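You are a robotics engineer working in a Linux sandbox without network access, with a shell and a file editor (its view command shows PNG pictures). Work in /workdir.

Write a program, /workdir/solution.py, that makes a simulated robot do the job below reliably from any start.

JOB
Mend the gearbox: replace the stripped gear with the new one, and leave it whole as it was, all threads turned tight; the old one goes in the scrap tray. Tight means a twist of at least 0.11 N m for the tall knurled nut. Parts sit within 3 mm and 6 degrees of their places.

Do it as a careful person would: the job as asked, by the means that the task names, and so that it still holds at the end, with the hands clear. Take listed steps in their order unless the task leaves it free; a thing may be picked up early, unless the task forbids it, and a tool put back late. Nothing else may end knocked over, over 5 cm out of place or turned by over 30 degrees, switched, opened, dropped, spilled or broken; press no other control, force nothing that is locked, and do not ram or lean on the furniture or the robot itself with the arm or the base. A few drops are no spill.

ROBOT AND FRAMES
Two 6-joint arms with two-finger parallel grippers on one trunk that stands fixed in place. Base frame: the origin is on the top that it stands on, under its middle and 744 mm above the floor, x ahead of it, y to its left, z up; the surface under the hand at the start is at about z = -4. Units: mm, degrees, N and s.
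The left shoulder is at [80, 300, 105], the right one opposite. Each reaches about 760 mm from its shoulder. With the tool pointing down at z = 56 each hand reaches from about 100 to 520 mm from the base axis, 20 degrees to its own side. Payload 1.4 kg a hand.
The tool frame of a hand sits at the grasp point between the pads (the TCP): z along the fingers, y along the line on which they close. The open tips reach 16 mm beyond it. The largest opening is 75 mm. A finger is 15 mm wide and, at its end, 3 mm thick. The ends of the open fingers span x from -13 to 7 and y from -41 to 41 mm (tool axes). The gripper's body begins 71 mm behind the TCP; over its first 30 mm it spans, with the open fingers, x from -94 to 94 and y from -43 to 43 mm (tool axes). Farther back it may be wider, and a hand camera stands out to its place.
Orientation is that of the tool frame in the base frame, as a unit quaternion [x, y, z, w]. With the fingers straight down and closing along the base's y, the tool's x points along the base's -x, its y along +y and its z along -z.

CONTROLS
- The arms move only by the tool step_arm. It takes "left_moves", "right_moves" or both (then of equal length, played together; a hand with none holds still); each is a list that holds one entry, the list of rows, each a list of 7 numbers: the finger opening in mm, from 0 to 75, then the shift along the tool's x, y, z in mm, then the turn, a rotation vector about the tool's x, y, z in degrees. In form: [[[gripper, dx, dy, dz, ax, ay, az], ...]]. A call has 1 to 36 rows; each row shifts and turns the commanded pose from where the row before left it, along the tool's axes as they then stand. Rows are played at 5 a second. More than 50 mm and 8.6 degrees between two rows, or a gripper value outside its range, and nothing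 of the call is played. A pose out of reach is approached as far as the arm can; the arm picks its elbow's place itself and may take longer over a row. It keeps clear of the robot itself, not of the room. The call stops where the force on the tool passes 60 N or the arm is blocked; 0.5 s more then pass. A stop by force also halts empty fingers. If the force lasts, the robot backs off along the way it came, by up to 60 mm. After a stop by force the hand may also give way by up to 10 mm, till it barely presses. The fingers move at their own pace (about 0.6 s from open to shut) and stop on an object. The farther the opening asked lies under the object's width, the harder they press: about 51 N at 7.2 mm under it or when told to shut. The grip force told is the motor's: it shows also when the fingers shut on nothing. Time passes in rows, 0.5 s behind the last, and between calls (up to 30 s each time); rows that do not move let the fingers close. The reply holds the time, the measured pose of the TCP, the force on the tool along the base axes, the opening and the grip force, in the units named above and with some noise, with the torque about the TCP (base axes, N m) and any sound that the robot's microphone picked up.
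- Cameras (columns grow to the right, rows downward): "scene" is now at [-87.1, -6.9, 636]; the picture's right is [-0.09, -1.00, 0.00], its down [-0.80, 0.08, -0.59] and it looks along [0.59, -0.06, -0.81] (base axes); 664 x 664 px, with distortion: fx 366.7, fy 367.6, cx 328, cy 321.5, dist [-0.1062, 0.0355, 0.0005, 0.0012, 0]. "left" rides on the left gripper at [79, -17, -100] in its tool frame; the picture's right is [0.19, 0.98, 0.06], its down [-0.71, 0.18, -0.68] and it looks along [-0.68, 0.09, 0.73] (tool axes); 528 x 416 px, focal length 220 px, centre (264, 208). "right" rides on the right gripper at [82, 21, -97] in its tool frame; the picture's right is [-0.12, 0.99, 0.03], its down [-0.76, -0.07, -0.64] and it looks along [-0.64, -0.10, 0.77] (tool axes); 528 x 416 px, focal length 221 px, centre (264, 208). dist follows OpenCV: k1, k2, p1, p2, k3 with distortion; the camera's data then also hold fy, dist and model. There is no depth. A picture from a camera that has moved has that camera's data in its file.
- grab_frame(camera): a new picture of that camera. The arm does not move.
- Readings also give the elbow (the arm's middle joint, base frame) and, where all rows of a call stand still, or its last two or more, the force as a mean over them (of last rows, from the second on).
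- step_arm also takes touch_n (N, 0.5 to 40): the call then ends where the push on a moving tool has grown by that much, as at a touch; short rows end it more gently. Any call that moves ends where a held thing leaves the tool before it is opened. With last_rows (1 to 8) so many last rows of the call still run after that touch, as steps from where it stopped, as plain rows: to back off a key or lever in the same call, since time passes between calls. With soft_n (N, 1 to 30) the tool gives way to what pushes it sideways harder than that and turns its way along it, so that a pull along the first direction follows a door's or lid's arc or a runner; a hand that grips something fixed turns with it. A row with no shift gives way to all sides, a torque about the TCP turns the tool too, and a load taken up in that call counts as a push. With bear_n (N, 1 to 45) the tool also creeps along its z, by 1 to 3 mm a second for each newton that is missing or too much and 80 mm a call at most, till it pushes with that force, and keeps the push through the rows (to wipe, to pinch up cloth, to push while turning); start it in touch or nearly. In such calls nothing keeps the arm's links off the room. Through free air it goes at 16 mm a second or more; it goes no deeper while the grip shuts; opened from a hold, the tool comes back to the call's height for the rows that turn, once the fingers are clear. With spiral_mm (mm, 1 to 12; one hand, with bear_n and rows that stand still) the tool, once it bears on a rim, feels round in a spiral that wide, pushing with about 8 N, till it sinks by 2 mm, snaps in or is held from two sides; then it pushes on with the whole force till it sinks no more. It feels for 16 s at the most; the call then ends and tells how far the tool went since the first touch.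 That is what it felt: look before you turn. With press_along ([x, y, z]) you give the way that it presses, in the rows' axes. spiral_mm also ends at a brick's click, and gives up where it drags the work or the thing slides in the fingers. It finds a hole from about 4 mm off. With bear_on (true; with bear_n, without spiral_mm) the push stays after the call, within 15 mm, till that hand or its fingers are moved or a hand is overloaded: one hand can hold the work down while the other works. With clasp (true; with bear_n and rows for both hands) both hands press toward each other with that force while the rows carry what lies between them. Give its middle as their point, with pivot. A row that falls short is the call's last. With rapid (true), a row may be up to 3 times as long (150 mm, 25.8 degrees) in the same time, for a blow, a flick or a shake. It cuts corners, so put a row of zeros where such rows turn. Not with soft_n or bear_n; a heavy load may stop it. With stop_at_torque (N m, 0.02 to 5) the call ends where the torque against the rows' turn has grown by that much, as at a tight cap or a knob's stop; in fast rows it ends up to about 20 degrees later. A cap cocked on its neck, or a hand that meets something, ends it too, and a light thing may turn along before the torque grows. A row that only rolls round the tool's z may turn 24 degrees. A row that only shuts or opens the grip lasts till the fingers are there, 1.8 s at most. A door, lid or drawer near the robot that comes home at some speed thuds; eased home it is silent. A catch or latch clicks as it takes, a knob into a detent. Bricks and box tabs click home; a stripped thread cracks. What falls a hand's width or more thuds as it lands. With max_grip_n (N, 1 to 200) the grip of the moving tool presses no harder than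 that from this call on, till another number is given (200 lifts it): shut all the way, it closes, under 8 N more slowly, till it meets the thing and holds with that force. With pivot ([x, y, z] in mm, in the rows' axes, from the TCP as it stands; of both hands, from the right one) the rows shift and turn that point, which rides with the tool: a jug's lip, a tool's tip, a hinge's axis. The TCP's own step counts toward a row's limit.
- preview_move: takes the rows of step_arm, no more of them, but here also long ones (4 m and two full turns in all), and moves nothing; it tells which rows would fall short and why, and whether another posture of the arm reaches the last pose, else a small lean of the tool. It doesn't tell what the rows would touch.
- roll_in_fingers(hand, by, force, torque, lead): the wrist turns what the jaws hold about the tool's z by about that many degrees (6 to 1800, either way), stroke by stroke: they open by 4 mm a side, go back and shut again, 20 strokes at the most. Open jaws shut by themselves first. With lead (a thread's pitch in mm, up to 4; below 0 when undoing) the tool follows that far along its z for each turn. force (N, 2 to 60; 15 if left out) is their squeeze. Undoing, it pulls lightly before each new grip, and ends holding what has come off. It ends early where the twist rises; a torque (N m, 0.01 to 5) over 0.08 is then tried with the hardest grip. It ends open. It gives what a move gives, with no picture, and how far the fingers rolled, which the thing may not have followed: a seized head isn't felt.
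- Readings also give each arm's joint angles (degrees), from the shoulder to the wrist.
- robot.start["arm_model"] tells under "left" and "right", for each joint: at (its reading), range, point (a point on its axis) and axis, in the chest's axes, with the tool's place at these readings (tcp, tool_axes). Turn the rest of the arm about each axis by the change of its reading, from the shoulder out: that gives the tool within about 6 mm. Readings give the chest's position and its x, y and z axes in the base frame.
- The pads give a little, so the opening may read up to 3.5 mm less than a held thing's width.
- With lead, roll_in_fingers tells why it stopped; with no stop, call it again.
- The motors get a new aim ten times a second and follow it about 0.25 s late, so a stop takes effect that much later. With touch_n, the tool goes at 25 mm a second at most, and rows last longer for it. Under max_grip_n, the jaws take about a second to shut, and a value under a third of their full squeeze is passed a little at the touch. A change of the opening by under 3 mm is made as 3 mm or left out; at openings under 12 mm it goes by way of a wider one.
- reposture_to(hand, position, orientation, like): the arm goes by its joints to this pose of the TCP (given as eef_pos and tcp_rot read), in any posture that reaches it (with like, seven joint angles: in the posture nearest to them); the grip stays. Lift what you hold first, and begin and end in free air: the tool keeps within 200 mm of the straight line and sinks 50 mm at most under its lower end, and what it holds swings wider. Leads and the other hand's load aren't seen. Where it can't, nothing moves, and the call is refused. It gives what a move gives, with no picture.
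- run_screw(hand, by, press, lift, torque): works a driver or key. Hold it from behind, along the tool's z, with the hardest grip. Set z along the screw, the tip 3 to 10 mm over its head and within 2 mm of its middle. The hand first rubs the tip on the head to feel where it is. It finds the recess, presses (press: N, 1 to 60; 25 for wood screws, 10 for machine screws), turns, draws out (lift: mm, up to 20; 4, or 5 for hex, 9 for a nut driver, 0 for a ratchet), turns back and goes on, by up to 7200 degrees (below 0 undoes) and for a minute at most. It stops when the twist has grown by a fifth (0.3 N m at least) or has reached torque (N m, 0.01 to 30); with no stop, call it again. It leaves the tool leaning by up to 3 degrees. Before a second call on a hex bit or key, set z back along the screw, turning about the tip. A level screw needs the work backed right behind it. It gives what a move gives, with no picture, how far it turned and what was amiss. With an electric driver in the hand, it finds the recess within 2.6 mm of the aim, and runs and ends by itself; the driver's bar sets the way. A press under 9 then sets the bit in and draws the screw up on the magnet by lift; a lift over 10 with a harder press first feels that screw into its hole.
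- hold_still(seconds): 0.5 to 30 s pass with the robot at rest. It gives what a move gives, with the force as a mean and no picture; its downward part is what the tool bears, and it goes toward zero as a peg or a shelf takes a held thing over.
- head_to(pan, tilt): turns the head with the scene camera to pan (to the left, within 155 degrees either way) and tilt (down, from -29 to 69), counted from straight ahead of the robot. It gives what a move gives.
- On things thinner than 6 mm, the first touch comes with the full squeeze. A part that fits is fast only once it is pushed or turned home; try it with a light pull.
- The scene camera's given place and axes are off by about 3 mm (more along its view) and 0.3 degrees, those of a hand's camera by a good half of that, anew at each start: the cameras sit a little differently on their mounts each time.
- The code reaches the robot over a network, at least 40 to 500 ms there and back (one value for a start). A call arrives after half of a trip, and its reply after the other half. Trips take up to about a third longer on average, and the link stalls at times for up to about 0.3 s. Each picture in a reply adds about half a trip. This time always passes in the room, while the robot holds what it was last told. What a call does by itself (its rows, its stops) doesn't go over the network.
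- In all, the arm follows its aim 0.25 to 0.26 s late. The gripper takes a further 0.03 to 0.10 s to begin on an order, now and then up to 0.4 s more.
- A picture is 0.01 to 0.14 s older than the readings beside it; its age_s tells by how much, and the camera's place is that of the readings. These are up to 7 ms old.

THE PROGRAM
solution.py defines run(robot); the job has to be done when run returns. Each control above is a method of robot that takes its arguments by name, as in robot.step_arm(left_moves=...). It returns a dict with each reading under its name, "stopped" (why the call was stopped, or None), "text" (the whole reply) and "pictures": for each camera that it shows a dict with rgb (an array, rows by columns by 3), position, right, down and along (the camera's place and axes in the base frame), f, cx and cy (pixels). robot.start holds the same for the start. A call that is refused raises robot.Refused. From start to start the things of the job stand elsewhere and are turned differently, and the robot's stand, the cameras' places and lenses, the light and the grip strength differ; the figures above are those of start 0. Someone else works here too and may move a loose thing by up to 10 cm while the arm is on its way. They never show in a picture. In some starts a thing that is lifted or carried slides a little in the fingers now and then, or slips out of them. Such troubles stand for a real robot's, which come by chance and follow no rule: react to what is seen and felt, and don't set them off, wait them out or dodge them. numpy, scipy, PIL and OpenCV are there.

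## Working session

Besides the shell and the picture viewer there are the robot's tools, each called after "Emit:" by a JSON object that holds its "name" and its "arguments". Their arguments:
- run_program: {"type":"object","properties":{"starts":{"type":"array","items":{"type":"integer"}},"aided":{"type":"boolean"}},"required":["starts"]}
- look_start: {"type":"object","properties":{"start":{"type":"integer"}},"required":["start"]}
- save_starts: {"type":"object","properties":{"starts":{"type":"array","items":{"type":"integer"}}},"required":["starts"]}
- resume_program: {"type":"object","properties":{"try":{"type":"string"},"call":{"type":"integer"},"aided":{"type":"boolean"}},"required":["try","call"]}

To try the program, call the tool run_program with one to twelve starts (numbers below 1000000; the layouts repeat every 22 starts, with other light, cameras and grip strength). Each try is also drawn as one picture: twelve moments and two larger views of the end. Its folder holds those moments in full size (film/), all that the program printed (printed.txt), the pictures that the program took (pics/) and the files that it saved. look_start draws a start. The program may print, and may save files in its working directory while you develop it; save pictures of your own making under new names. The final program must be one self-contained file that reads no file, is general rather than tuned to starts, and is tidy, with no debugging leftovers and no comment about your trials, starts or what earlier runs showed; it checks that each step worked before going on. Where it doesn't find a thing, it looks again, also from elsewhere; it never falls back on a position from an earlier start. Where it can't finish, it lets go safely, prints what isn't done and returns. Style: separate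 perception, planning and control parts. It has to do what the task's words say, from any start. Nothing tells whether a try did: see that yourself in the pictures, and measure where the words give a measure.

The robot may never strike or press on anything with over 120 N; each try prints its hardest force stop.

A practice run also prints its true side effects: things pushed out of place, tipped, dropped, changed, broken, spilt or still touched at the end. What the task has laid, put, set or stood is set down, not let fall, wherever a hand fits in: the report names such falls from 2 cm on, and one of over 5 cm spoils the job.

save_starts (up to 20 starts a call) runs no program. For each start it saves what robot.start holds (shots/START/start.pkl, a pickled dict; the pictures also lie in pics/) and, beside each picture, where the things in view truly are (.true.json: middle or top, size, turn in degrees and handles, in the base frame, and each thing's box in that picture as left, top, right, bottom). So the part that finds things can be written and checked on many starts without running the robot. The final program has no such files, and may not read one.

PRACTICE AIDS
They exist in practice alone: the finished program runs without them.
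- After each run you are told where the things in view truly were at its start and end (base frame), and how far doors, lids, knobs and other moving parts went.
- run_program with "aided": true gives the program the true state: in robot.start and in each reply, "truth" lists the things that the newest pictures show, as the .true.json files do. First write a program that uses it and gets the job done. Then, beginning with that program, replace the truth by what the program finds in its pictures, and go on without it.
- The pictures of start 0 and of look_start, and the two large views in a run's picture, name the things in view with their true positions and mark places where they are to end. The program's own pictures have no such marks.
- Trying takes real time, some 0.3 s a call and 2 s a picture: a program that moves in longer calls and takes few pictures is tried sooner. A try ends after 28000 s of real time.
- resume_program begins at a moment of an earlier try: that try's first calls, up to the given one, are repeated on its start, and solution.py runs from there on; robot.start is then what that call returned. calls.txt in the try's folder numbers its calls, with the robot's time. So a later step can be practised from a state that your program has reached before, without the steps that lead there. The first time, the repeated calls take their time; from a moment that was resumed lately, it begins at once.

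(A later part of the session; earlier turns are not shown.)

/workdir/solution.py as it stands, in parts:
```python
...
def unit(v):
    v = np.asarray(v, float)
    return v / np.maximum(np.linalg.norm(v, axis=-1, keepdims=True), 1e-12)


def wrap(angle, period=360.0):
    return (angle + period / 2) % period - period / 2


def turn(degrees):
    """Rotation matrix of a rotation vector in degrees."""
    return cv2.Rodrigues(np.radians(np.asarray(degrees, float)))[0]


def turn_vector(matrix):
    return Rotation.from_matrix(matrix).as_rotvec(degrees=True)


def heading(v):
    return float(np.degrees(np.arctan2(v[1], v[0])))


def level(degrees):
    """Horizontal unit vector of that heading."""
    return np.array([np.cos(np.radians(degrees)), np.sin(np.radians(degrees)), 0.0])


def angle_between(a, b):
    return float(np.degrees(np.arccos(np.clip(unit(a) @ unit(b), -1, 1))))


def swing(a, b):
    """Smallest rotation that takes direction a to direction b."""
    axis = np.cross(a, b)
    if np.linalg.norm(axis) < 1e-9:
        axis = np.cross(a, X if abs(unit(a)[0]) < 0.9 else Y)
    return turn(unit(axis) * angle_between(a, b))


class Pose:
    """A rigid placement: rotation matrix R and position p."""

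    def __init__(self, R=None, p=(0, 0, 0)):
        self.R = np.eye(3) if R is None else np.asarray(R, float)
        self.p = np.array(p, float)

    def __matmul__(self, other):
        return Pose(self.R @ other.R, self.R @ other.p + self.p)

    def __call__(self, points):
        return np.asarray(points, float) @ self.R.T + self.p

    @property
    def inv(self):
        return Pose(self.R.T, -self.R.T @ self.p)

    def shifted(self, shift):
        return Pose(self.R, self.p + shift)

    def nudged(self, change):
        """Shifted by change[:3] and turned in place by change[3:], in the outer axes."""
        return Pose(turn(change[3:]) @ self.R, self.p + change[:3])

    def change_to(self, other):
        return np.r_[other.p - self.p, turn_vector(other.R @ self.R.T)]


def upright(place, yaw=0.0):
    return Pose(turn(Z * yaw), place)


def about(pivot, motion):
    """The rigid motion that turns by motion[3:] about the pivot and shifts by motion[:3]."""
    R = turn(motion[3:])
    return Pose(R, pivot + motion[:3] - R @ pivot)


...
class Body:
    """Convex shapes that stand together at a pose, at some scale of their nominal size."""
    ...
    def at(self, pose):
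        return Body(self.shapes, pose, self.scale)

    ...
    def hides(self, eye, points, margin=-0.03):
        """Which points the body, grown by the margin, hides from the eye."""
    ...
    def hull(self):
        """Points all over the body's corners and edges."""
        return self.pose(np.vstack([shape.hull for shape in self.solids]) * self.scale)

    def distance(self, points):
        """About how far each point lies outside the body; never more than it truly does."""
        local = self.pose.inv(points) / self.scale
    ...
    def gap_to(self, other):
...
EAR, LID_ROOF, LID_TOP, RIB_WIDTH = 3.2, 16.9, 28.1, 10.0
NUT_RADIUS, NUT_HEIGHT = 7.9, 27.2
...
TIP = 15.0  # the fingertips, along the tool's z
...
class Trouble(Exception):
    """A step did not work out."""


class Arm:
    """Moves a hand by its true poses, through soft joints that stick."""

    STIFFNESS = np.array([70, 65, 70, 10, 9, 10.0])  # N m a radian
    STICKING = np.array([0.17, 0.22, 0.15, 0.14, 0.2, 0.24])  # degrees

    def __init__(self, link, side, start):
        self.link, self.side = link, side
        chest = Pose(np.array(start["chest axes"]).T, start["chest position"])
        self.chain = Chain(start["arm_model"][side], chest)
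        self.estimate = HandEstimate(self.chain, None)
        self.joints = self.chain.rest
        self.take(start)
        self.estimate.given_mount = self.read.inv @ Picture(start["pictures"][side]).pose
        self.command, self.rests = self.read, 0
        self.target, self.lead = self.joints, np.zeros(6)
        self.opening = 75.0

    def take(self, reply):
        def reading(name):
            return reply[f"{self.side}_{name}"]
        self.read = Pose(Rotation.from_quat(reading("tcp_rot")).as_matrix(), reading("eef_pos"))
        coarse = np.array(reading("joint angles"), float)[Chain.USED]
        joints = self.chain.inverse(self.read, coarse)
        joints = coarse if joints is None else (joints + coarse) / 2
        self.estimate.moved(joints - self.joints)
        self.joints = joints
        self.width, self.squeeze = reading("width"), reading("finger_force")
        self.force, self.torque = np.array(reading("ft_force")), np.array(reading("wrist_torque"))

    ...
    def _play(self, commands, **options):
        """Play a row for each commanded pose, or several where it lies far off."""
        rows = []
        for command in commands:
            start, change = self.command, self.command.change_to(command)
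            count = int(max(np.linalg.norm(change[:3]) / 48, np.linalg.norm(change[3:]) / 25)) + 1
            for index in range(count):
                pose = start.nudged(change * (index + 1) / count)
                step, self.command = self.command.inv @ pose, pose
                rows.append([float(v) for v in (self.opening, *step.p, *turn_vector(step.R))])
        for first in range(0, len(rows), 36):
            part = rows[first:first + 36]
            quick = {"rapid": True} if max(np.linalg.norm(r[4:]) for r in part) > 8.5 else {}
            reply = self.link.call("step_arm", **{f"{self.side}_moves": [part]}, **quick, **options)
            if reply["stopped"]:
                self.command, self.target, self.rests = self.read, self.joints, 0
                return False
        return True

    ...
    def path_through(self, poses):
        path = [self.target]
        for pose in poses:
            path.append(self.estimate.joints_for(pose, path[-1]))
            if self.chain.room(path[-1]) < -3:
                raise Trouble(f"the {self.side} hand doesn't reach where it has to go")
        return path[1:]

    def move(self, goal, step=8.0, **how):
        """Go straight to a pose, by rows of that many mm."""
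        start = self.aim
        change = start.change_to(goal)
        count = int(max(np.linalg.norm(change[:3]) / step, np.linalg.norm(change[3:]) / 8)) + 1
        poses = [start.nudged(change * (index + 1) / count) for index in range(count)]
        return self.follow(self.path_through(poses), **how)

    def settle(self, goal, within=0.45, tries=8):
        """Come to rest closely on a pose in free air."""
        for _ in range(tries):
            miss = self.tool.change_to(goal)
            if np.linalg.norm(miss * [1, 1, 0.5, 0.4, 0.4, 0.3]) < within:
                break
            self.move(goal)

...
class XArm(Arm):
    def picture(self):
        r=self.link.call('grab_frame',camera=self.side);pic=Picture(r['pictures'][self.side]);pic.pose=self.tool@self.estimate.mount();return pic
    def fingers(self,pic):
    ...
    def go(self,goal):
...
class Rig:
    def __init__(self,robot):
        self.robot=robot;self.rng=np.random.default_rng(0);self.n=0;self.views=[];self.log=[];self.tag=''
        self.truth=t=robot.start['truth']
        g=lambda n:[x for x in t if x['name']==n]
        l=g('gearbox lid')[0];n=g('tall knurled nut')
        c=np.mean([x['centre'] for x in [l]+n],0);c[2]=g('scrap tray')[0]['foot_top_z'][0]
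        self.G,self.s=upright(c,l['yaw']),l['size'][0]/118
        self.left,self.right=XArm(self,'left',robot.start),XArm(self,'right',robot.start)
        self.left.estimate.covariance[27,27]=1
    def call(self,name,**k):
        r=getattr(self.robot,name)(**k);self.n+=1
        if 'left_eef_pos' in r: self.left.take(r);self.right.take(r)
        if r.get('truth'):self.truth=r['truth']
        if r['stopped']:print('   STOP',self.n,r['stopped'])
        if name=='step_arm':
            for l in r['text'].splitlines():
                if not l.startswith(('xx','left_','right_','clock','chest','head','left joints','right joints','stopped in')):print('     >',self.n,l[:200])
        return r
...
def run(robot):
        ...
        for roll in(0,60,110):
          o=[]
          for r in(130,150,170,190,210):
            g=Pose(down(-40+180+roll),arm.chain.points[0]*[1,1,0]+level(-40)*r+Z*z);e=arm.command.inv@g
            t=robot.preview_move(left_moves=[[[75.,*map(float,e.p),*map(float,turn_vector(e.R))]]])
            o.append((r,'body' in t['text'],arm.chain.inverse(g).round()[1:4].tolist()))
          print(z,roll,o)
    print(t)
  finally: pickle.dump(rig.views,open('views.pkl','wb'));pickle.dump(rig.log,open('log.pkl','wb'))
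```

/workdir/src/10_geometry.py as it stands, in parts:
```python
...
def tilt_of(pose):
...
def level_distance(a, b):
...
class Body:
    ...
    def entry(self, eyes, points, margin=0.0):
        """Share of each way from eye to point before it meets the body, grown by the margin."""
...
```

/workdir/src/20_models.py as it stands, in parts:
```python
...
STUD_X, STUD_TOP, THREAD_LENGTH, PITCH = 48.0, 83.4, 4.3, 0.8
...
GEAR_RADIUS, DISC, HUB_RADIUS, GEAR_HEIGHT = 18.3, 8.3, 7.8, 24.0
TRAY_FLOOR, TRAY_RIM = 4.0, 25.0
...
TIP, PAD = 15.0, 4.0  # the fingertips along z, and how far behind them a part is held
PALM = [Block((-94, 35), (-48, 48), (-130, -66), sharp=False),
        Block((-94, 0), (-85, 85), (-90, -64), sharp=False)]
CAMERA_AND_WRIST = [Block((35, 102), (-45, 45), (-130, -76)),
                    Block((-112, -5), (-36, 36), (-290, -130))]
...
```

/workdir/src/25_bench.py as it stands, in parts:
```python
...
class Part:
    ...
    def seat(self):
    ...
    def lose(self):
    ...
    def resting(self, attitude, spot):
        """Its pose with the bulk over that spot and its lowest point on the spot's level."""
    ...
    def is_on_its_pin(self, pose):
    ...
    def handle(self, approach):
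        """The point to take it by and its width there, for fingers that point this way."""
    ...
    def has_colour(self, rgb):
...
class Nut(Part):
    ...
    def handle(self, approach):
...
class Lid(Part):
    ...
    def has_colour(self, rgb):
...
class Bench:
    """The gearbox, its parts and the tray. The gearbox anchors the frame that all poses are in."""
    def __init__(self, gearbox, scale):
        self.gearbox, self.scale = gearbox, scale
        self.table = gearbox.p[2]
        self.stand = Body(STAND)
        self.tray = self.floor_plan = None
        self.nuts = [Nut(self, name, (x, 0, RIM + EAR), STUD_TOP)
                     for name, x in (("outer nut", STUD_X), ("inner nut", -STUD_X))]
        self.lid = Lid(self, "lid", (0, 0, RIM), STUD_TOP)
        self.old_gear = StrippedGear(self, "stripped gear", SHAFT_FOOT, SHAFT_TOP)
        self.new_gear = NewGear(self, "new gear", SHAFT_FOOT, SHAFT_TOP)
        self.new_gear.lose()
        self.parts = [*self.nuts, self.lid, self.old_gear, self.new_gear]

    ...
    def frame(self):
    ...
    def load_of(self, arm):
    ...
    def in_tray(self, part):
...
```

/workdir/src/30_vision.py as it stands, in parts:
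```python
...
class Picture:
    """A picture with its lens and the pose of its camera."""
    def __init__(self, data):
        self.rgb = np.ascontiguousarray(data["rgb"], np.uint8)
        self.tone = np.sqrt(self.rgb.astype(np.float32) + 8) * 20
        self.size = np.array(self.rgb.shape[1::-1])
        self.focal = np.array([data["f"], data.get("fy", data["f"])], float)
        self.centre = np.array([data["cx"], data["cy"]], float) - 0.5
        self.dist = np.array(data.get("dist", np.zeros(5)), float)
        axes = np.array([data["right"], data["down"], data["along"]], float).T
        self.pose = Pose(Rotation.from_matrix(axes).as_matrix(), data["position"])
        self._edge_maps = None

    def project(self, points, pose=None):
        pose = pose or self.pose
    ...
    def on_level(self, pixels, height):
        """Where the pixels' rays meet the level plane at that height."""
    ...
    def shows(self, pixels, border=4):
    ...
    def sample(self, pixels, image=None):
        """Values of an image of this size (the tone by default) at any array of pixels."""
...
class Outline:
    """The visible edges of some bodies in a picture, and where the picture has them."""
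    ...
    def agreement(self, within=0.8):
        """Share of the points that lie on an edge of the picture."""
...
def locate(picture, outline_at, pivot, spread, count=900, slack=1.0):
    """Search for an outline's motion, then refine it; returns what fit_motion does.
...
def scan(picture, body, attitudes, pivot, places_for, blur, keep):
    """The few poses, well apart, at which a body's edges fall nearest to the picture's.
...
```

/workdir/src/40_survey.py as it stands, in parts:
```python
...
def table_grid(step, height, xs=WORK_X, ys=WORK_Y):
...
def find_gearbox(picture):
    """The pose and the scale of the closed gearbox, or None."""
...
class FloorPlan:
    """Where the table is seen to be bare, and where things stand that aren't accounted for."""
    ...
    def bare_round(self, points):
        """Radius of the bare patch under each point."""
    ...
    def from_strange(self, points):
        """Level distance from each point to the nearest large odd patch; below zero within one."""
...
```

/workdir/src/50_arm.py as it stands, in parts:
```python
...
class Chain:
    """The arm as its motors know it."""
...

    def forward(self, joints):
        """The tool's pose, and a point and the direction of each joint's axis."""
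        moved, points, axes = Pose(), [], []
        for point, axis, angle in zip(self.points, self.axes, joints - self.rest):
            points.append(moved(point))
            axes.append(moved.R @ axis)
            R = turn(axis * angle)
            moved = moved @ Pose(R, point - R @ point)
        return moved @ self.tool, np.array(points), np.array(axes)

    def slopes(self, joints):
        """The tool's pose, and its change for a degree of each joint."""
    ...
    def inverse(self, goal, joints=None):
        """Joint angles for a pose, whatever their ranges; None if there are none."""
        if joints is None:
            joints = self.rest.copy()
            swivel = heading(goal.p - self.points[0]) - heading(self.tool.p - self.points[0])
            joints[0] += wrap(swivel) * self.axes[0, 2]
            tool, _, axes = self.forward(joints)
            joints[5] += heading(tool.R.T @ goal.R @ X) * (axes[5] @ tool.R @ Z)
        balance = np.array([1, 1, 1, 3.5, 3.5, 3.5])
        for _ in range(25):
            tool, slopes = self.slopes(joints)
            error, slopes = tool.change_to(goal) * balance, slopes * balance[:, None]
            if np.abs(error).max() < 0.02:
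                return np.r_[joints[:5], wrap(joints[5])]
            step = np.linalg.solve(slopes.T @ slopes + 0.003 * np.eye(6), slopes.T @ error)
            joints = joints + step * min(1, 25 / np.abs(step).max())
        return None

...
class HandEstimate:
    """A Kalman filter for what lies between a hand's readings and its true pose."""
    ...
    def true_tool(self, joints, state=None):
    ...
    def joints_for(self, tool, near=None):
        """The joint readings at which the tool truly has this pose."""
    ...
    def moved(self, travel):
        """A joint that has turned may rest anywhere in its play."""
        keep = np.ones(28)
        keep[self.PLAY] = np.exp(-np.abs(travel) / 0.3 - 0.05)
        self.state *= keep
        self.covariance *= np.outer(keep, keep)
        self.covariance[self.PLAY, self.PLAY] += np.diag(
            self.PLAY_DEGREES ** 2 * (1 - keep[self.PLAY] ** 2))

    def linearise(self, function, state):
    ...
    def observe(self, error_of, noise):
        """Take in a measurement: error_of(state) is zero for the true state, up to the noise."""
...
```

View /workdir/dev/a.png

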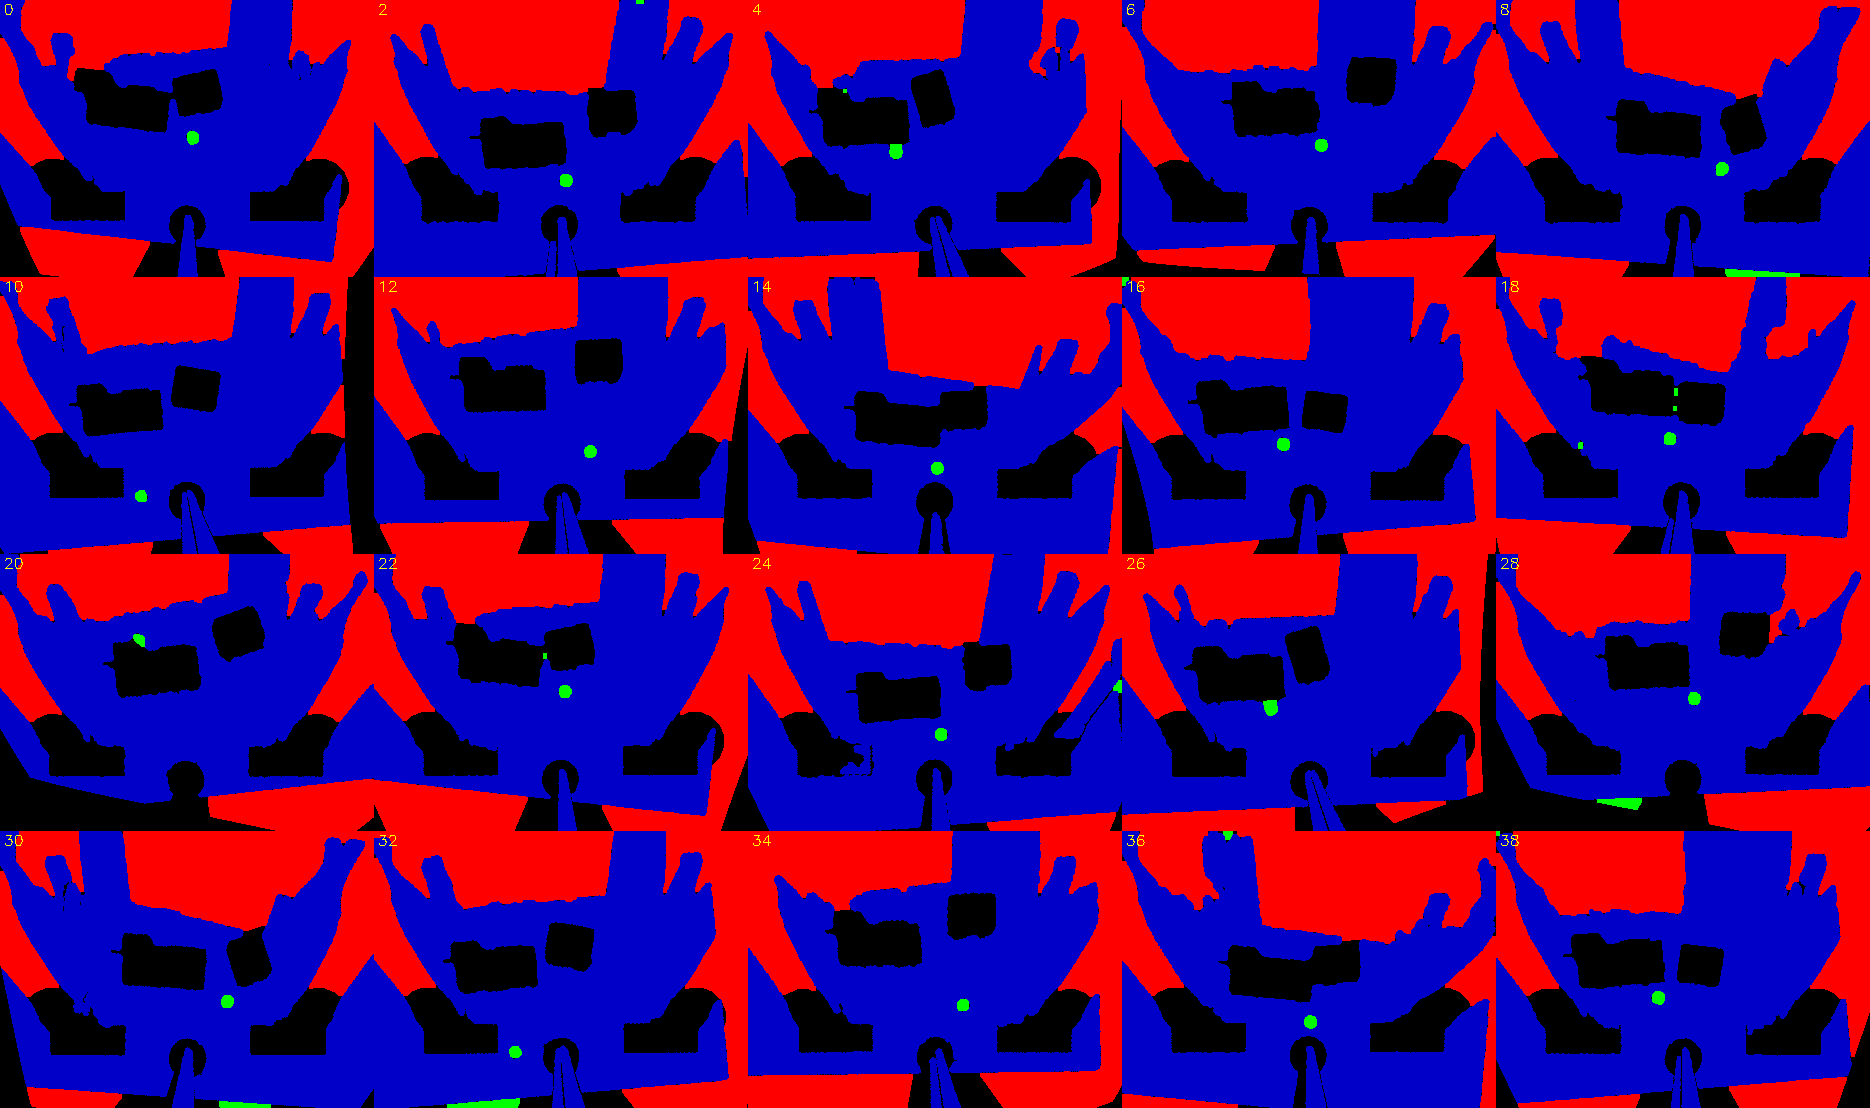

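```bash
cd /workdir && python - <<'E'
p='/workdir/src/30_vision.py';s=open(p).read()
s=s.replace("        self._edge_maps = None\n\n    def project","        self.hands = []  # bodies of the robot that may be in the way\n        self._edge_maps = None\n\n    def project")
open(p,'w').write(s)
p='/workdir/src/50_arm.py';s=open(p).read()
s=s.replace('''        """A joint that has turned may rest anywhere in its play."""
        keep = np.ones(28)
        keep[self.PLAY] = np.exp(-np.abs(travel) / 0.3 - 0.05)
        self.state *= keep
        self.covariance *= np.outer(keep, keep)
        self.covariance[self.PLAY, self.PLAY] += np.diag(
            self.PLAY_DEGREES ** 2 * (1 - keep[self.PLAY] ** 2))
''','''        """A joint that has turned may rest anywhere in its play, and other postures err otherwise."""
        travel, keep, growth = np.abs(travel), np.ones(28), np.zeros(28)
        keep[self.PLAY] = np.exp(-travel / 0.3 - 0.05)
        growth[self.PLAY] = self.PLAY_DEGREES ** 2 * (1 - keep[self.PLAY] ** 2)
        growth[self.BASE] = 0.04 ** 2 * travel[:5].max()
        growth[self.OFFSET] = 0.01 ** 2 * travel[:5].max()
        self.state *= keep
        self.covariance = self.covariance * np.outer(keep, keep) + np.diag(growth)
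''')
s=s.replace('''    def forward(self, joints):''','''    @property
    def base(self):
        return self.points[0]

    def forward(self, joints):''').replace("swivel = heading(goal.p - self.points[0]) - heading(self.tool.p - self.points[0])","swivel = heading(goal.p - self.base) - heading(self.tool.p - self.base)")
open(p,'w').write(s)
E
mv src/50_arm.py src/50_kinematics.py
cat > src/45_parts.py <<'E'
# =====================================================================================
# Perception: the parts
# =====================================================================================


def doubt_of(level_mm, height_mm, tilt_degrees, yaw_degrees):
    return np.diag([level_mm, level_mm, height_mm, tilt_degrees, tilt_degrees, yaw_degrees]) ** 2.0


VIEW_DOUBT = doubt_of(0.6, 0.6, 0.4, 0.4)  # between the pictures of one hand


class Sighting:
    """A part's pose as one picture shows it, from a guess with some doubt about its bulk."""

    def __init__(self, picture, part, guess, doubt, tries=450):
        screens = part.bench.things(part) + picture.hands

        def outline_at(moved):
            return Outline(picture, [part.body(moved @ guess)], screens, 0.6)

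        pivot = part.centre(guess)
        spread = np.linalg.cholesky(doubt + 1e-6 * np.eye(6))
        motion, self.outline, covariance = locate(picture, outline_at, pivot, spread, tries)
        self.pose = about(pivot, motion) @ guess
        self.doubt = covariance + VIEW_DOUBT
        self.shown = len(self.outline) >= 30
        self.agreement = self.outline.agreement(part.tolerance) * min(1, len(self.outline) / 40)
        self.good = self.shown and self.agreement > 0.55 and self._coloured(picture, part, screens)

    def _coloured(self, picture, part, screens):
        centre = part.centre(self.pose)
        points = centre + 0.65 * (part.body(self.pose).hull - centre)
        points = points[picture.shows(picture.project(points))]
        for body in screens:
            points = points[~body.hides(picture.pose.p, points, 0.6)]
        colours = picture.sample(picture.project(points), picture.rgb)
        return len(points) < 8 or part.has_colour(np.median(colours, 0).astype(float))


def triangulate(pictures, part, pose, doubt):
    """A part's pose from several pictures, and how well they all bear it out, from 0 to 1."""
    for picture in pictures:
        seen = Sighting(picture, part, pose, doubt)
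        if seen.good:
            pose, doubt = seen.pose, seen.doubt
    checks = [Sighting(picture, part, pose, VIEW_DOUBT, tries=0) for picture in pictures]
    if sum(seen.good for seen in checks) < 2:
        return pose, 0.0
    return pose, float(np.mean([seen.agreement for seen in checks if seen.shown]))


def resting_attitudes(part):
    def yaws(tilt):
        if part.round and tilt % 180 == 0:
            return [0]
        return range(0, 180, 10) if tilt % 90 == 0 else range(0, 360, 20)
    return [turn(Z * yaw) @ turn(X * tilt) for tilt in part.rests for yaw in yaws(tilt)]


def guess_poses(picture, part, around, radius):
    """Poses at which a part may lie near a point, as far as the edges of one picture tell."""
    bench, eye = part.bench, picture.pose.p
    pixels = np.mgrid[6:picture.size[0] - 6:3, 6:picture.size[1] - 6:3].reshape(2, -1).T
    ground = picture.on_level(pixels, bench.table)
    share = np.min([body.entry(eye, ground) for body in bench.things(part)], 0)
    ground = eye + (ground - eye) * share[:, None]
    ground = ground[(level_distance(ground, around) < radius)
                    & (bench.floor_plan.from_strange(ground) > -25)]
    for body in picture.hands:
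        ground = ground[~body.hides(eye, ground, 2)]
    pivot, body = part.centre(Pose()), part.body(Pose())

    def places_for(attitude):
        rise = -((body.hull - pivot) @ attitude[2]).min()
        return ground + (eye - ground) * rise / (eye[2] - ground[:, 2:])

    return scan(picture, body, resting_attitudes(part), pivot, places_for, 2, 9)


def spot_part(pictures, part, around, radius):
    """The pose of a part near a point, where several pictures agree on one; else None."""
    bench, found = part.bench, [(0.6, None)]
    others = bench.things(part)
    if level_distance(part.seat.p, around) < radius:
        pose, merit = triangulate(pictures, part, part.seat, doubt_of(1, 4, 2, 1))
        found.append((merit + 0.1, pose))
    for index, picture in enumerate(pictures):
        for guess in guess_poses(picture, part, around, radius):
            apart = min(body.gap_to(part.body(guess), 5) for body in others) > 4
            doubt = doubt_of(3, 2, 2, 8) if apart else doubt_of(4, 6, 10, 8)
            if Sighting(picture, part, guess, doubt).good:
                pose, merit = triangulate(pictures[index:] + pictures[:index], part, guess, doubt)
                if min(body.distance(part.centre(pose)) for body in others[1:] + [bench.stand]) > 0:
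                    found.append((merit - 0.08 * (not apart), pose))
    return max(found, key=lambda entry: entry[0])[1]


def with_bore_below(pictures, nut, pose):
    """A nut's pose, turned end for end if its dark bore shows at what was taken for its top."""
    evidence = 0.0
    spokes = np.array([level(angle) for angle in range(0, 360, 45)])
    for picture in pictures:
        for height, sign in ((0, 1), (NUT_HEIGHT, -1)):
            points = pose((Z * height + spokes * np.array([0.8, 5.2])[:, None, None]) * nut.bench.scale)
            facing = -sign * (pose.R @ Z) @ unit(picture.pose.p - points[0, 0])
            hidden = any(body.hides(picture.pose.p, points[0]).any()
                         for body in nut.bench.things(nut) + picture.hands)
            if facing > 0.3 and not hidden:
                middle, rim = np.median(picture.sample(picture.project(points)).mean(2), 1)
                evidence += sign * facing * (min(1 - middle / rim, 0.16) - 0.06)
    if evidence >= 0:
        return pose
    return pose @ about(nut.centre(Pose()), np.r_[0, 0, 0, 180 * X])


def shows_tray(picture, bench, screens):
    """Whether the tray's floor is red all over, as far as it shows where it is thought to be."""
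    corners = bench.tray.shapes[0].hull[:8]
    spread = np.mgrid[-1:1:9j, -1:1:9j].reshape(2, -1).T * (corners[:, :2].max(0) - 22)
    points = bench.tray.pose(np.c_[spread, np.full(len(spread), TRAY_FLOOR + 2)])
    points = points[picture.shows(picture.project(points))]
    for body in screens + picture.hands:
        points = points[~body.hides(picture.pose.p, points, 3)]
    colours = picture.sample(picture.project(points), picture.rgb).astype(float)
    return len(points) > 10 and np.mean(colours[:, 0] > 1.3 * colours[:, 1]) > 0.9
E
cat > src/55_tracking.py <<'E'
# =====================================================================================
# Perception: what a hand's camera tells of the hand
# =====================================================================================


def calibrate_mount(picture, estimate, opening):
    """Correct the camera's place on the hand by the fingers, which have to be wide open."""
    picture.pose = mount = estimate.mount()
    body, pivot = Body(fingers(opening) + PALM), np.zeros(3)
    motion, outline, doubt = locate(picture, lambda moved: Outline(picture, [body.at(moved)]),
                                    pivot, np.diag([2, 2, 2, 0.05, 0.05, 0.05]), 600, slack=2)
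    if outline.agreement() > 0.4:
        seen = mount.inv @ about(pivot, motion)
        estimate.observe(lambda state: Pose().change_to(estimate.mount(state) @ seen),
                         doubt + doubt_of(0.2, 0.2, 9, 9))


def track_gearbox(picture, estimate, joints, bench):
    """Correct the hand's pose, and the gearbox's size, by where the picture shows the gearbox."""
    tool, mount, origin = estimate.true_tool(joints), estimate.mount(), bench.gearbox.p
    picture.pose = tool @ mount
    marks = [bench.frame] + ([bench.lid.body()] if bench.lid.state == SEATED else [])
    screens = picture.hands + [part.body() for part in bench.parts if part.state != LOST
                               and (part is not bench.lid or part.state != SEATED)]

    def apparent_tool(state):
        camera = estimate.true_tool(joints, state) @ estimate.mount(state)
        size = 1 + state[estimate.SIZE] / 100
        return Pose(camera.R, origin + (camera.p - origin) / size) @ mount.inv

    def outline_at(moved):
        return Outline(picture, [body.at(moved @ body.pose) for body in marks], screens)

    if len(outline_at(Pose())) < 100:
        return False
    doubt = estimate.doubt(lambda state: tool.change_to(apparent_tool(state)))
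    spread = np.linalg.cholesky(doubt + doubt_of(1, 1, 0.3, 0.3))
    motion, outline, doubt = locate(picture, outline_at, tool.p, spread, 1500, slack=4)
    if outline.agreement() < 0.5:
        return False
    seen = about(tool.p, motion).inv @ tool
    estimate.observe(lambda state: seen.change_to(apparent_tool(state)),
                     2 * doubt + doubt_of(0.12, 0.12, 0.06, 0.06))
    bench.scale *= 1 + estimate.state[estimate.SIZE] / 100
    estimate.state[estimate.SIZE] = 0
    return True
E
cat > src/60_planning.py <<'E'
# =====================================================================================
# Planning
# =====================================================================================
# A grip is the tool's pose in a part's frame. Its lean is about the line on which the
# fingers close, so the pads stay flat on the part. A roll counts from the way to the arm's base.

DOWN = np.diag([1.0, -1, -1])
WIDE_OPEN, SPARE_OPENING = 75, 13
ROLLS = range(-120, 121, 15)
SQUARE = 25   # a grip that leans no more than this will do to fit a part
DETOUR = 20   # the cost of having to put a part down on its way


def grip_on(part, azimuth, lean):
    R = turn(Z * azimuth) @ DOWN @ turn(Y * lean)
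    return Pose(R, part.handle(R @ Z)[0] * part.bench.scale - R @ Z * (TIP - PAD))


def lean_of(tool):
    return angle_between(tool.R @ Z, -Z)


def width_in(part, grip):
    return part.handle(grip.R @ Z)[1] * part.bench.scale


def opening_for(part, grip):
    return round(width_in(part, grip) + SPARE_OPENING)


def roll_of(arm, tool):
    return wrap(heading(tool.R @ Y) + 90 - heading(arm.chain.base - tool.p))


def spins(part, pose):
    """All the ways of having a part at a pose that look alike."""
    return [pose @ upright((0, 0, 0), yaw) for yaw in (range(0, 360, 20) if part.round else [0])]


def penalty(value, least, ample):
    return np.inf if value < least else 2 * (max(ample - value, 0) / (ample - least)) ** 2


def cheapest(options, cost_of, patience=40):
    """The option whose own price plus its cost is lowest, or None; options are (price, option)."""
    least, best = np.inf, None
    for price, option in sorted(options, key=lambda entry: entry[0]):
        patience -= least < DETOUR
        if price + 0.1 > least or patience < 0:
            break
        total = price + cost_of(option)
        if total < least:
            least, best = total, option
    return best


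def eased_joints(arm, tool, near=None):
    """Joint angles for a pose; where the wrist falls short of it, the fingers lean outward."""
    outward = np.cross(level(heading(tool.p - arm.chain.base)), Z)
    for _ in range(16):
        joints = arm.estimate.joints_for(tool, near)
        excess = 10 if joints is None else joints[3] - (arm.chain.high[3] - 2)
        if excess < 0.2:
            break
        tool = tool.nudged(np.r_[0, 0, 0, outward * excess * 0.6])
    return joints


class Planner:
    """Chooses hands, grips, places and ways that the arms reach and that keep clear of things."""

    def __init__(self, bench, arms):
        self.bench, self.arms = bench, arms

    def _clearances(self, arm, joints, opening, without):
        """Gaps of the fingers and of the hand behind them, and the hand's gap to the robot."""
        bench, tool = self.bench, arm.estimate.true_tool(joints)
        tips, hand = Body(fingers(opening), tool), Body(PALM + CAMERA_AND_WRIST, tool)
        things = bench.things(without)
        gaps = [min(body.hull[:, 2].min() - bench.table + spare,
                    *(body.gap_to(thing) for thing in things))
                for body, spare in ((tips, 3), (hand, 3))]
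        idle = [hand.at(other.rest) for other in self.arms if other is not arm]
        shoulder, elbow = arm.chain.forward(joints)[1][1:3]
        upper_arm = np.linspace(shoulder, elbow, 12)[:, None]
        own = min(np.linalg.norm(hand.hull - upper_arm, axis=2).min() - 45,
                  tips.gap_to(bench.stand) + 15,
                  *(hand.gap_to(body) for body in [bench.stand] + idle))
        return *gaps, own

    def _from_strange(self, tool):
        """The hand's gap to things of unknown shape, which are taken to narrow upward."""
        points = Body(PALM + CAMERA_AND_WRIST, tool).hull
        heights = points[:, 2] - self.bench.table
        return (self.bench.floor_plan.from_strange(points) + 0.5 * heights).min()

    def strain(self, arm, tool, opening, without=None, rise=0.0):
        """How awkward a pose is, from which the hand is to rise straight; infinite if impossible."""
        if not 120 < level_distance(tool.p, arm.chain.base) < 640:
            return np.inf
        joints = arm.estimate.joints_for(tool)
        room = arm.chain.room(joints)
        if rise and room > 0:
            raised = arm.estimate.joints_for(tool.shifted(Z * rise), joints)
            room = min(room, arm.chain.room(raised))
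        if room < 2.5:
            return np.inf
        tips, hand, own = self._clearances(arm, joints, opening, without)
        return (penalty(room, 2.5, 10) + penalty(tips, 0.5, 3) + penalty(hand, 5, 20)
                + penalty(own, 8, 30) + 4 * penalty(self._from_strange(tool), -25, 25))

    def placing(self, arm, part, grip, target, rise=0.0):
        """The best way for a part in this grip to be at a target, or None."""
        if lean_of(grip) > SQUARE + 8:
            return None
        options = [(abs(roll_of(arm, pose @ grip)) / 200, pose) for pose in spins(part, target)]
        return cheapest([option for option in options if option[0] < 0.62], lambda pose: self.strain(
            arm, pose @ grip, opening_for(part, grip), part, rise), patience=4)

    def _grips(self, part, pose):
        """Grips on a part at this pose that come from above, with the fingers closing level."""
        down, grips = pose.R.T @ -Z, []
        stands = tilt_of(pose) < 12
        for spin in range(0, 360, 20 if part.round else 180):
            azimuth = spin + (heading(down) if part.round else 0)
            ahead = grip_on(part, azimuth, 0).R.T @ down
            plumb = np.degrees(np.arctan2(ahead[0], ahead[2]))
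            if abs(ahead[1]) < (0.25 if part.round else 0.65):
                leans = range(-24, 25, 8) if stands else plumb + np.arange(-39, 40, 3)
                grips += [grip_on(part, azimuth, lean) for lean in leans]
        return grips

    def _tilted(self, grip, tilt):
        """The attitude that tilts a part so far the way that makes the tool lean less."""
        return turn(unit(np.cross(grip.R @ Z, -Z)) * tilt)

    def _standing_tilt(self, part, grip):
        """The least tilt at which the part can be let go to stand upright, or None."""
        hand = Body(PALM + CAMERA_AND_WRIST, grip).hull
        for tilt in np.linspace(0, part.topples, 5):
            if part.resting(self._tilted(grip, tilt), np.zeros(3))(hand)[:, 2].min() > 2.5:
                return tilt
        return None

    def grasp(self, part, target, active, rise=0.0):
        """The arm and the grip that bring a part to a target, or else to the table on its way."""
        pose, detours = part.pose, {}

        def cost(option):
            arm, grip = option
            lift = part.pin + 4 if part.state == SEATED else 0
            strain = self.strain(arm, pose @ grip, opening_for(part, grip), part, lift)
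            if strain == np.inf or target is None or lean_of(grip) > SQUARE:
                return strain
            kind = arm.side, round(grip.R[2, 0], 2), part.round or grip.R[1, 1] > 0
            if kind not in detours:
                placed = self.placing(arm, part, grip, target, rise)
                detours[kind] = DETOUR if placed is None else self.strain(
                    arm, placed @ grip, opening_for(part, grip), part, rise)
            return strain + detours[kind]

        options = []
        for grip in self._grips(part, pose):
            price = lean_of(grip) / 10
            if lean_of(grip) > SQUARE and self._standing_tilt(part, grip) is None:
                price += 2 * DETOUR
            for arm in self.arms:
                roll = abs(roll_of(arm, pose @ grip))
                if roll < 135:
                    options.append((price + roll / 200 + 2 * (arm is not active), (arm, grip)))
        return cheapest(options, cost)

    def _free_spots(self, part, radius, arms, taken):
        """Spots on bare table that these arms reach, each with its price."""
        bench = self.bench
        spots = table_grid(15, bench.table).reshape(-1, 3)
        spots = spots[bench.floor_plan.bare_round(spots) > radius]
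        room = bench.floor_plan.bare_round(spots)
        for body in bench.things(part)[1:] + taken:
            room = np.minimum(room, body.distance(spots + 2 * Z) - 15)
        price = level_distance(spots, part.centre()) / 80 + np.maximum(radius + 25 - room, 0) / 20
        usable = (room > radius) & (spots[:, 0] > arms[0].chain.base[0])
        for arm in arms:
            reach = level_distance(spots, arm.chain.base)
            usable &= (reach > 195) & (reach < 440)
            price += (np.maximum(np.abs(reach - 310) - 70, 0) / 35) ** 2
        order = np.flatnonzero(usable)[np.argsort(price[usable])][:60]
        return list(zip(price[order], spots[order]))

    def parking(self, arm, part, grip, next_arm):
        """A pose at which to let go of a part on the table, for the next arm to take it from."""
        bench, taken = self.bench, []
        if part is not bench.lid and bench.lid.state == SEATED and bench.old_gear.state == SEATED:
            lid = bench.lid
            taken = [lid.body(lid.resting(lid.pose.R, spot))
                     for _, spot in self._free_spots(lid, lid.radius, [arm], [])[:1]]
        tilt = self._standing_tilt(part, grip)
        stands = tilt is not None
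        if not stands:
            tilt = max(part.rests[1], lean_of(grip) - 32)
        opening, options = opening_for(part, grip), []
        radius = part.radius + (15 if part.round else 0) + (15 if tilt else 0)
        attitudes = [part.resting(turn(Z * yaw) @ self._tilted(grip, tilt), np.zeros(3))
                     for yaw in heading(part.pose.R @ X) + np.arange(0, 360, 30)]
        for price, spot in self._free_spots(part, radius, [arm, next_arm], taken):
            for attitude in attitudes:
                roll = abs(roll_of(arm, attitude.shifted(spot) @ grip))
                if roll < 125:
                    options.append((price + roll / 150, attitude.shifted(spot)))

        def cost(pose):
            strain = self.strain(arm, pose @ grip, opening, part)
            if stands or tilt > part.rests[1] or strain == np.inf:
                return strain
            return strain + min([DETOUR] + [
                self.strain(next_arm, pose @ other, opening, part)
                for other in self._grips(part, pose)
                if lean_of(other) < tilt - 27 and self._standing_tilt(part, other) is not None])

        return cheapest(options, cost)

    def stance(self, nut, active):
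        """The arm and a run of grips, turning anticlockwise, with which to turn a nut."""
        best = 60, None
        for arm in sorted(self.arms, key=lambda arm: arm is not active):
            home = heading(nut.seat.inv(arm.chain.base))
            for lean in (0, 6, 12, 18):
                price, run = 5 * lean + 80 * (arm is not active), []
                if ROLLS[-1] - ROLLS[0] + 120 - price <= best[0]:
                    break
                for roll in ROLLS:
                    grip = grip_on(nut, home + roll, lean)
                    strain = self.strain(arm, nut.seat @ grip, opening_for(nut, grip), nut, nut.pin)
                    run = run + [grip] if strain < 6 else []
                    merit = (len(run) - 1) * ROLLS.step + 120 - price
                    if len(run) > 4 and merit > best[0]:
                        best = merit, (arm, run)
        return best[1]

    def nearer_arm(self, point, active):
        """The arm to work at a point: the active one, unless the other is much better placed."""
        def awkwardness(arm):
            reach = level_distance(point, arm.chain.base)
            return max(reach - 430, 160 - reach, 0) + 15 * (arm is not active)
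        return min(self.arms, key=awkwardness)

    def lookouts(self, arm, point, height, count):
        """Poses of the open hand that look at a point from different sides, in a handy order."""
        bench, base, found = self.bench, arm.chain.base, {}
        home = heading(base - point)
        reach = level_distance(point, base)
        above = point + level(home) * (reach - np.clip(reach, 200, 430))
        for roll in (60, -60, 0, 100, -100, 30, -30):
            R = turn(Z * (home + roll)) @ DOWN
            for rise in (0, 30, 60, 100):
                joints = eased_joints(arm, Pose(R, above + Z * (height + rise) - 10 * R @ X))
                if arm.chain.room(joints) < 1:
                    continue
                tool = arm.estimate.true_tool(joints)
                eye = (tool @ arm.estimate.mount()).p
                if (min(self._clearances(arm, joints, WIDE_OPEN, None)) > arm.margin
                        and self._from_strange(tool) > 0
                        and not bench.frame.hides(eye, point[None])[0]):
                    found[roll] = tool
                    break
            if len(found) == count:
                break
        return [found[roll] for roll in sorted(found, reverse=bool(roll_of(arm, arm.aim) > 0))]

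    def route(self, arm, goal):
        """Joint angles that lead to a pose: up, across as low as is safe, and down."""
        bench, load, start = self.bench, self.bench.load_of(arm), arm.aim

        def lowest(tool):
            bodies = [Body(fingers(arm.opening) + PALM + CAMERA_AND_WRIST, tool)]
            bodies += [load.body(tool @ load.place)] if load else []
            return min(body.hull[:, 2].min() for body in bodies) - bench.table

        def ascent(tool, height):
            rise = max(height - lowest(tool), 0)
            return [eased_joints(arm, tool.shifted(Z * z))
                    for z in np.linspace(0, rise, int(np.ceil(rise / 16)) + 1)]

        def clearance(joints):
            gaps = list(self._clearances(arm, joints, arm.opening, None))
            tool = arm.estimate.true_tool(joints)
            if load:
                body = load.body(tool @ load.place)
                gaps += [body.gap_to(thing) for thing in bench.things() + [bench.stand]]
            return min(*gaps, self._from_strange(tool) + 20)

        best = -np.inf, None
        near = level_distance(start.p, goal.p) < 30
        for height in (0 if near else 42, 75, 105, 120, 140, 170):
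            up, down = ascent(start, height), ascent(goal, height)[::-1]
            if min(arm.chain.room(joints) for joints in up + down) < -3:
                continue
            count = int(np.abs((down[0] - up[-1]) / [4, 4, 4, 6, 6, 14]).max()) + 1
            across = list(np.linspace(up[-1], down[0], count + 1))
            gap = min(clearance(joints) for joints in across)
            if gap > best[0] + 1:
                best = gap, up[1:] + across[1:] + down[1:] + down[-1:]
            if gap > arm.margin:
                break
        return best[1] if best[0] > 0 else None
E
cat > src/70_arm.py <<'E'
# =====================================================================================
# Control: the arms
# =====================================================================================


class Trouble(Exception):
    """A step did not work out."""


class Link:
    """Passes calls to the robot and its readings to the arms."""

    def __init__(self, robot):
        self.robot = robot
        self.arms = [Arm(self, side, robot.start) for side in ("left", "right")]
        self.call("hold_still", seconds=1)
        for arm in self.arms:
            arm.start_afresh()

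    def call(self, name, **arguments):
        try:
            reply = getattr(self.robot, name)(**arguments)
        except self.robot.Refused as refusal:
            raise Trouble(f"the robot refused: {refusal}") from refusal
        if "left_eef_pos" in reply:
            for arm in self.arms:
                arm.take(reply)
        return reply

    def picture(self, camera):
        return Picture(self.call("grab_frame", camera=camera)["pictures"][camera])


class Arm:
    """Moves a hand by its true poses, through soft joints that stick."""

    STIFFNESS = np.array([70, 65, 70, 10, 9, 10.0])  # N m a radian
    STICKING = np.array([0.17, 0.22, 0.15, 0.14, 0.2, 0.24])  # degrees

    def __init__(self, link, side, start):
        self.link, self.side = link, side
        chest = Pose(np.array(start["chest axes"]).T, start["chest position"])
        self.chain = Chain(start["arm_model"][side], chest)
        self.estimate = HandEstimate(self.chain, None)
        self.joints = self.chain.rest
        self.take(start)
        self.estimate.given_mount = self.read.inv @ Picture(start["pictures"][side]).pose
        self.calibrated = False
        self.opening = WIDE_OPEN
        self.start_afresh()
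        self._rest = eased_joints(self, self.tool.shifted([-20, 0, 50]))

    def take(self, reply):
        def reading(name):
            return reply[f"{self.side}_{name}"]
        self.read = Pose(Rotation.from_quat(reading("tcp_rot")).as_matrix(), reading("eef_pos"))
        coarse = np.array(reading("joint angles"), float)[Chain.USED]
        joints = self.chain.inverse(self.read, coarse)
        joints = coarse if joints is None else (joints + coarse) / 2
        self.estimate.moved(joints - self.joints)
        self.joints, self.width = joints, reading("width")
        self.torque = np.array(reading("wrist_torque"))

    def start_afresh(self):
        """Take it that the robot's command is now where the hand stands."""
        self.command, self.target, self.lead, self.rests = self.read, self.joints, np.zeros(6), 0

    @property
    def tool(self):
        return self.estimate.true_tool(self.joints)

    @property
    def aim(self):
        return self.estimate.true_tool(self.target)

    @property
    def rest(self):
        """Where the hand waits, clear of the work."""
        return self.estimate.true_tool(self._rest)

    @property
    def margin(self):
        """The gap to keep from things in passing."""
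        return 10 if self.calibrated else 28

    def _play(self, commands, **options):
        """Play a row for each commanded pose, or several where it lies far off."""
        rows = []
        for command in commands:
            start, change = self.command, self.command.change_to(command)
            count = int(max(np.linalg.norm(change[:3]) / 48, np.linalg.norm(change[3:]) / 25)) + 1
            for index in range(count):
                pose = start.nudged(change * (index + 1) / count)
                step, self.command = self.command.inv @ pose, pose
                rows.append([float(v) for v in (self.opening, *step.p, *turn_vector(step.R))])
        for first in range(0, len(rows), 36):
            part = rows[first:first + 36]
            quick = {"rapid": True} if max(np.linalg.norm(r[4:]) for r in part) > 8.5 else {}
            reply = self.link.call("step_arm", **{f"{self.side}_moves": [part]}, **quick, **options)
            if reply["stopped"] or "out of reach" in reply["text"]:
                self.start_afresh()
                raise Trouble(f"the {self.side} hand stopped: {reply['stopped'] or 'out of reach'}")

    def follow(self, path, push=0.0, free=True):
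        """Go through these joint angles, pressing down with push (N).

        In free air, where the hand comes to rest shows where its command truly lies."""
        commands, before = [], self.joints
        for joints in path:
            self.lead = np.clip(self.lead + 4 * (joints - before), -self.STICKING, self.STICKING)
            levers = np.degrees(self.chain.slopes(joints)[1][2]) / 1000
            aimed = joints + self.lead - np.degrees(levers * push / self.STIFFNESS)
            aimed = np.clip(aimed, self.chain.low + 0.6, self.chain.high - 0.6)
            commands.append(self.chain.forward(aimed)[0])
            before = joints
        self.target = before
        self._play(commands)
        if free:
            self.rests += 1
            miss = self.chain.forward(self.target)[0].change_to(self.read)
            self.command = self.command.nudged(miss * max(1 / self.rests, 0.3))

    def go_through(self, poses, **how):
        path = [self.target]
        for pose in poses:
            path.append(eased_joints(self, pose, path[-1]))
            if self.chain.room(path[-1]) < -3:
                raise Trouble(f"the {self.side} hand doesn't reach where it has to go")
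        self.follow(path[1:], **how)

    def move(self, goal, step=6.0, **how):
        """Go straight to a pose, by rows of that many mm."""
        start = self.aim
        change = start.change_to(goal)
        count = int(max(np.linalg.norm(change[:3]) / step, np.linalg.norm(change[3:]) / 8)) + 1
        self.go_through([start.nudged(change * (k + 1) / count) for k in range(count)], **how)

    def settle(self, goal, within=0.45, tries=7):
        """Come to rest closely on a pose in free air."""
        for _ in range(tries):
            miss = self.tool.change_to(goal)
            if np.linalg.norm(miss * [1, 1, 0.5, 0.4, 0.4, 0.3]) < within:
                break
            self.move(goal)

    def lower(self, goal, lag):
        """Sink to a pose and on, till the hand lags so far; returns how high above it that is."""
        for height in np.arange((self.aim.p - goal.p)[2] - 3, -18, -3):
            self.move(goal.shifted(Z * height), step=1.6, free=False)
            if (self.tool.p - self.aim.p)[2] > lag:
                break
        return (self.tool.p - goal.p)[2]

    def relax(self):
        """Stop pressing on what the hand touches."""
        self.follow([self.joints], free=False)

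    def grip(self, opening):
        if opening != self.opening:
            self.opening = opening
            self._play([self.command] * 2, max_grip_n=200)
E
cat > src/75_scout.py <<'E'
# =====================================================================================
# Control: getting about and looking
# =====================================================================================


def head_pictures(link):
    """Pictures of the head's camera: as it stands, then turned to other sides."""
    yield link.picture("scene")
    for pan, tilt in ((0, 60), (30, 55), (-30, 55)):
        link.call("head_to", pan=pan, tilt=tilt)
        yield link.picture("scene")


def survey(link):
    """The bench, as the head's camera finds it."""
    for picture in head_pictures(link):
        gearbox = find_gearbox(picture)
        if gearbox:
            bench = Bench(*gearbox)
            bench.tray = find_tray(picture, bench.table)
            if bench.tray:
                bench.floor_plan = FloorPlan(picture, bench.table, bench.things() + [bench.stand])
                return bench
    raise Trouble("the gearbox or the scrap tray isn't to be seen")


class Scout:
    """Takes one hand at a time over the bench, and keeps what is known of both up to date."""

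    def __init__(self, link, bench, planner):
        self.link, self.bench, self.planner = link, bench, planner
        self.arm = min(link.arms, key=lambda arm: level_distance(arm.chain.base, bench.gearbox.p))
        size = self.arm.estimate.SIZE
        self.arm.estimate.covariance[size, size] = 1.5 ** 2

    def travel(self, goal):
        path = self.planner.route(self.arm, goal)
        if path is None:
            raise Trouble(f"there is no clear way for the {self.arm.side} hand")
        self.arm.follow(path)

    def withdraw(self):
        if np.linalg.norm(self.arm.aim.change_to(self.arm.rest)) > 5:
            self.travel(self.arm.rest)

    def use(self, arm):
        """Make an arm the working one; the first time, find where its hand truly is."""
        if arm is not self.arm:
            self.withdraw()
            self.arm = arm
        top = self.bench.lid.seat(Z * LID_TOP)
        for height in (60, 90, 130):
            if not arm.calibrated:
                for lookout in self.planner.lookouts(arm, top, height, 3):
                    self.travel(lookout)
                    self.look()
                arm.calibrated = arm.fixes >= 3
        if not arm.calibrated:
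            raise Trouble(f"the {arm.side} hand's camera doesn't find the gearbox")

    def look(self):
        """A picture from the working hand, which also corrects the hand's pose."""
        arm = self.arm
        picture = self.link.picture(arm.side)
        if arm.width > WIDE_OPEN - 3:
            calibrate_mount(picture, arm.estimate, arm.width)
        picture.hands = [Body(fingers(hand.width) + PALM, hand.tool) for hand in self.link.arms]
        arm.fixes += track_gearbox(picture, arm.estimate, arm.joints, self.bench)
        picture.hands = [body.at(hand.tool) for body, hand in zip(picture.hands, self.link.arms)]
        picture.pose = arm.tool @ arm.estimate.mount()
        return picture

    def look_round(self, point, height, count):
        """Pictures of a point from several sides."""
        self.use(self.planner.nearer_arm(point, self.arm))
        pictures = []
        for lookout in self.planner.lookouts(self.arm, point, height, count):
            self.travel(lookout)
            self.arm.grip(WIDE_OPEN)
            pictures.append(self.look())
        return pictures

    def find_tray(self):
        self.withdraw()
        for picture in head_pictures(self.link):
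            tray = find_tray(picture, self.bench.table)
            if tray:
                self.bench.tray = tray
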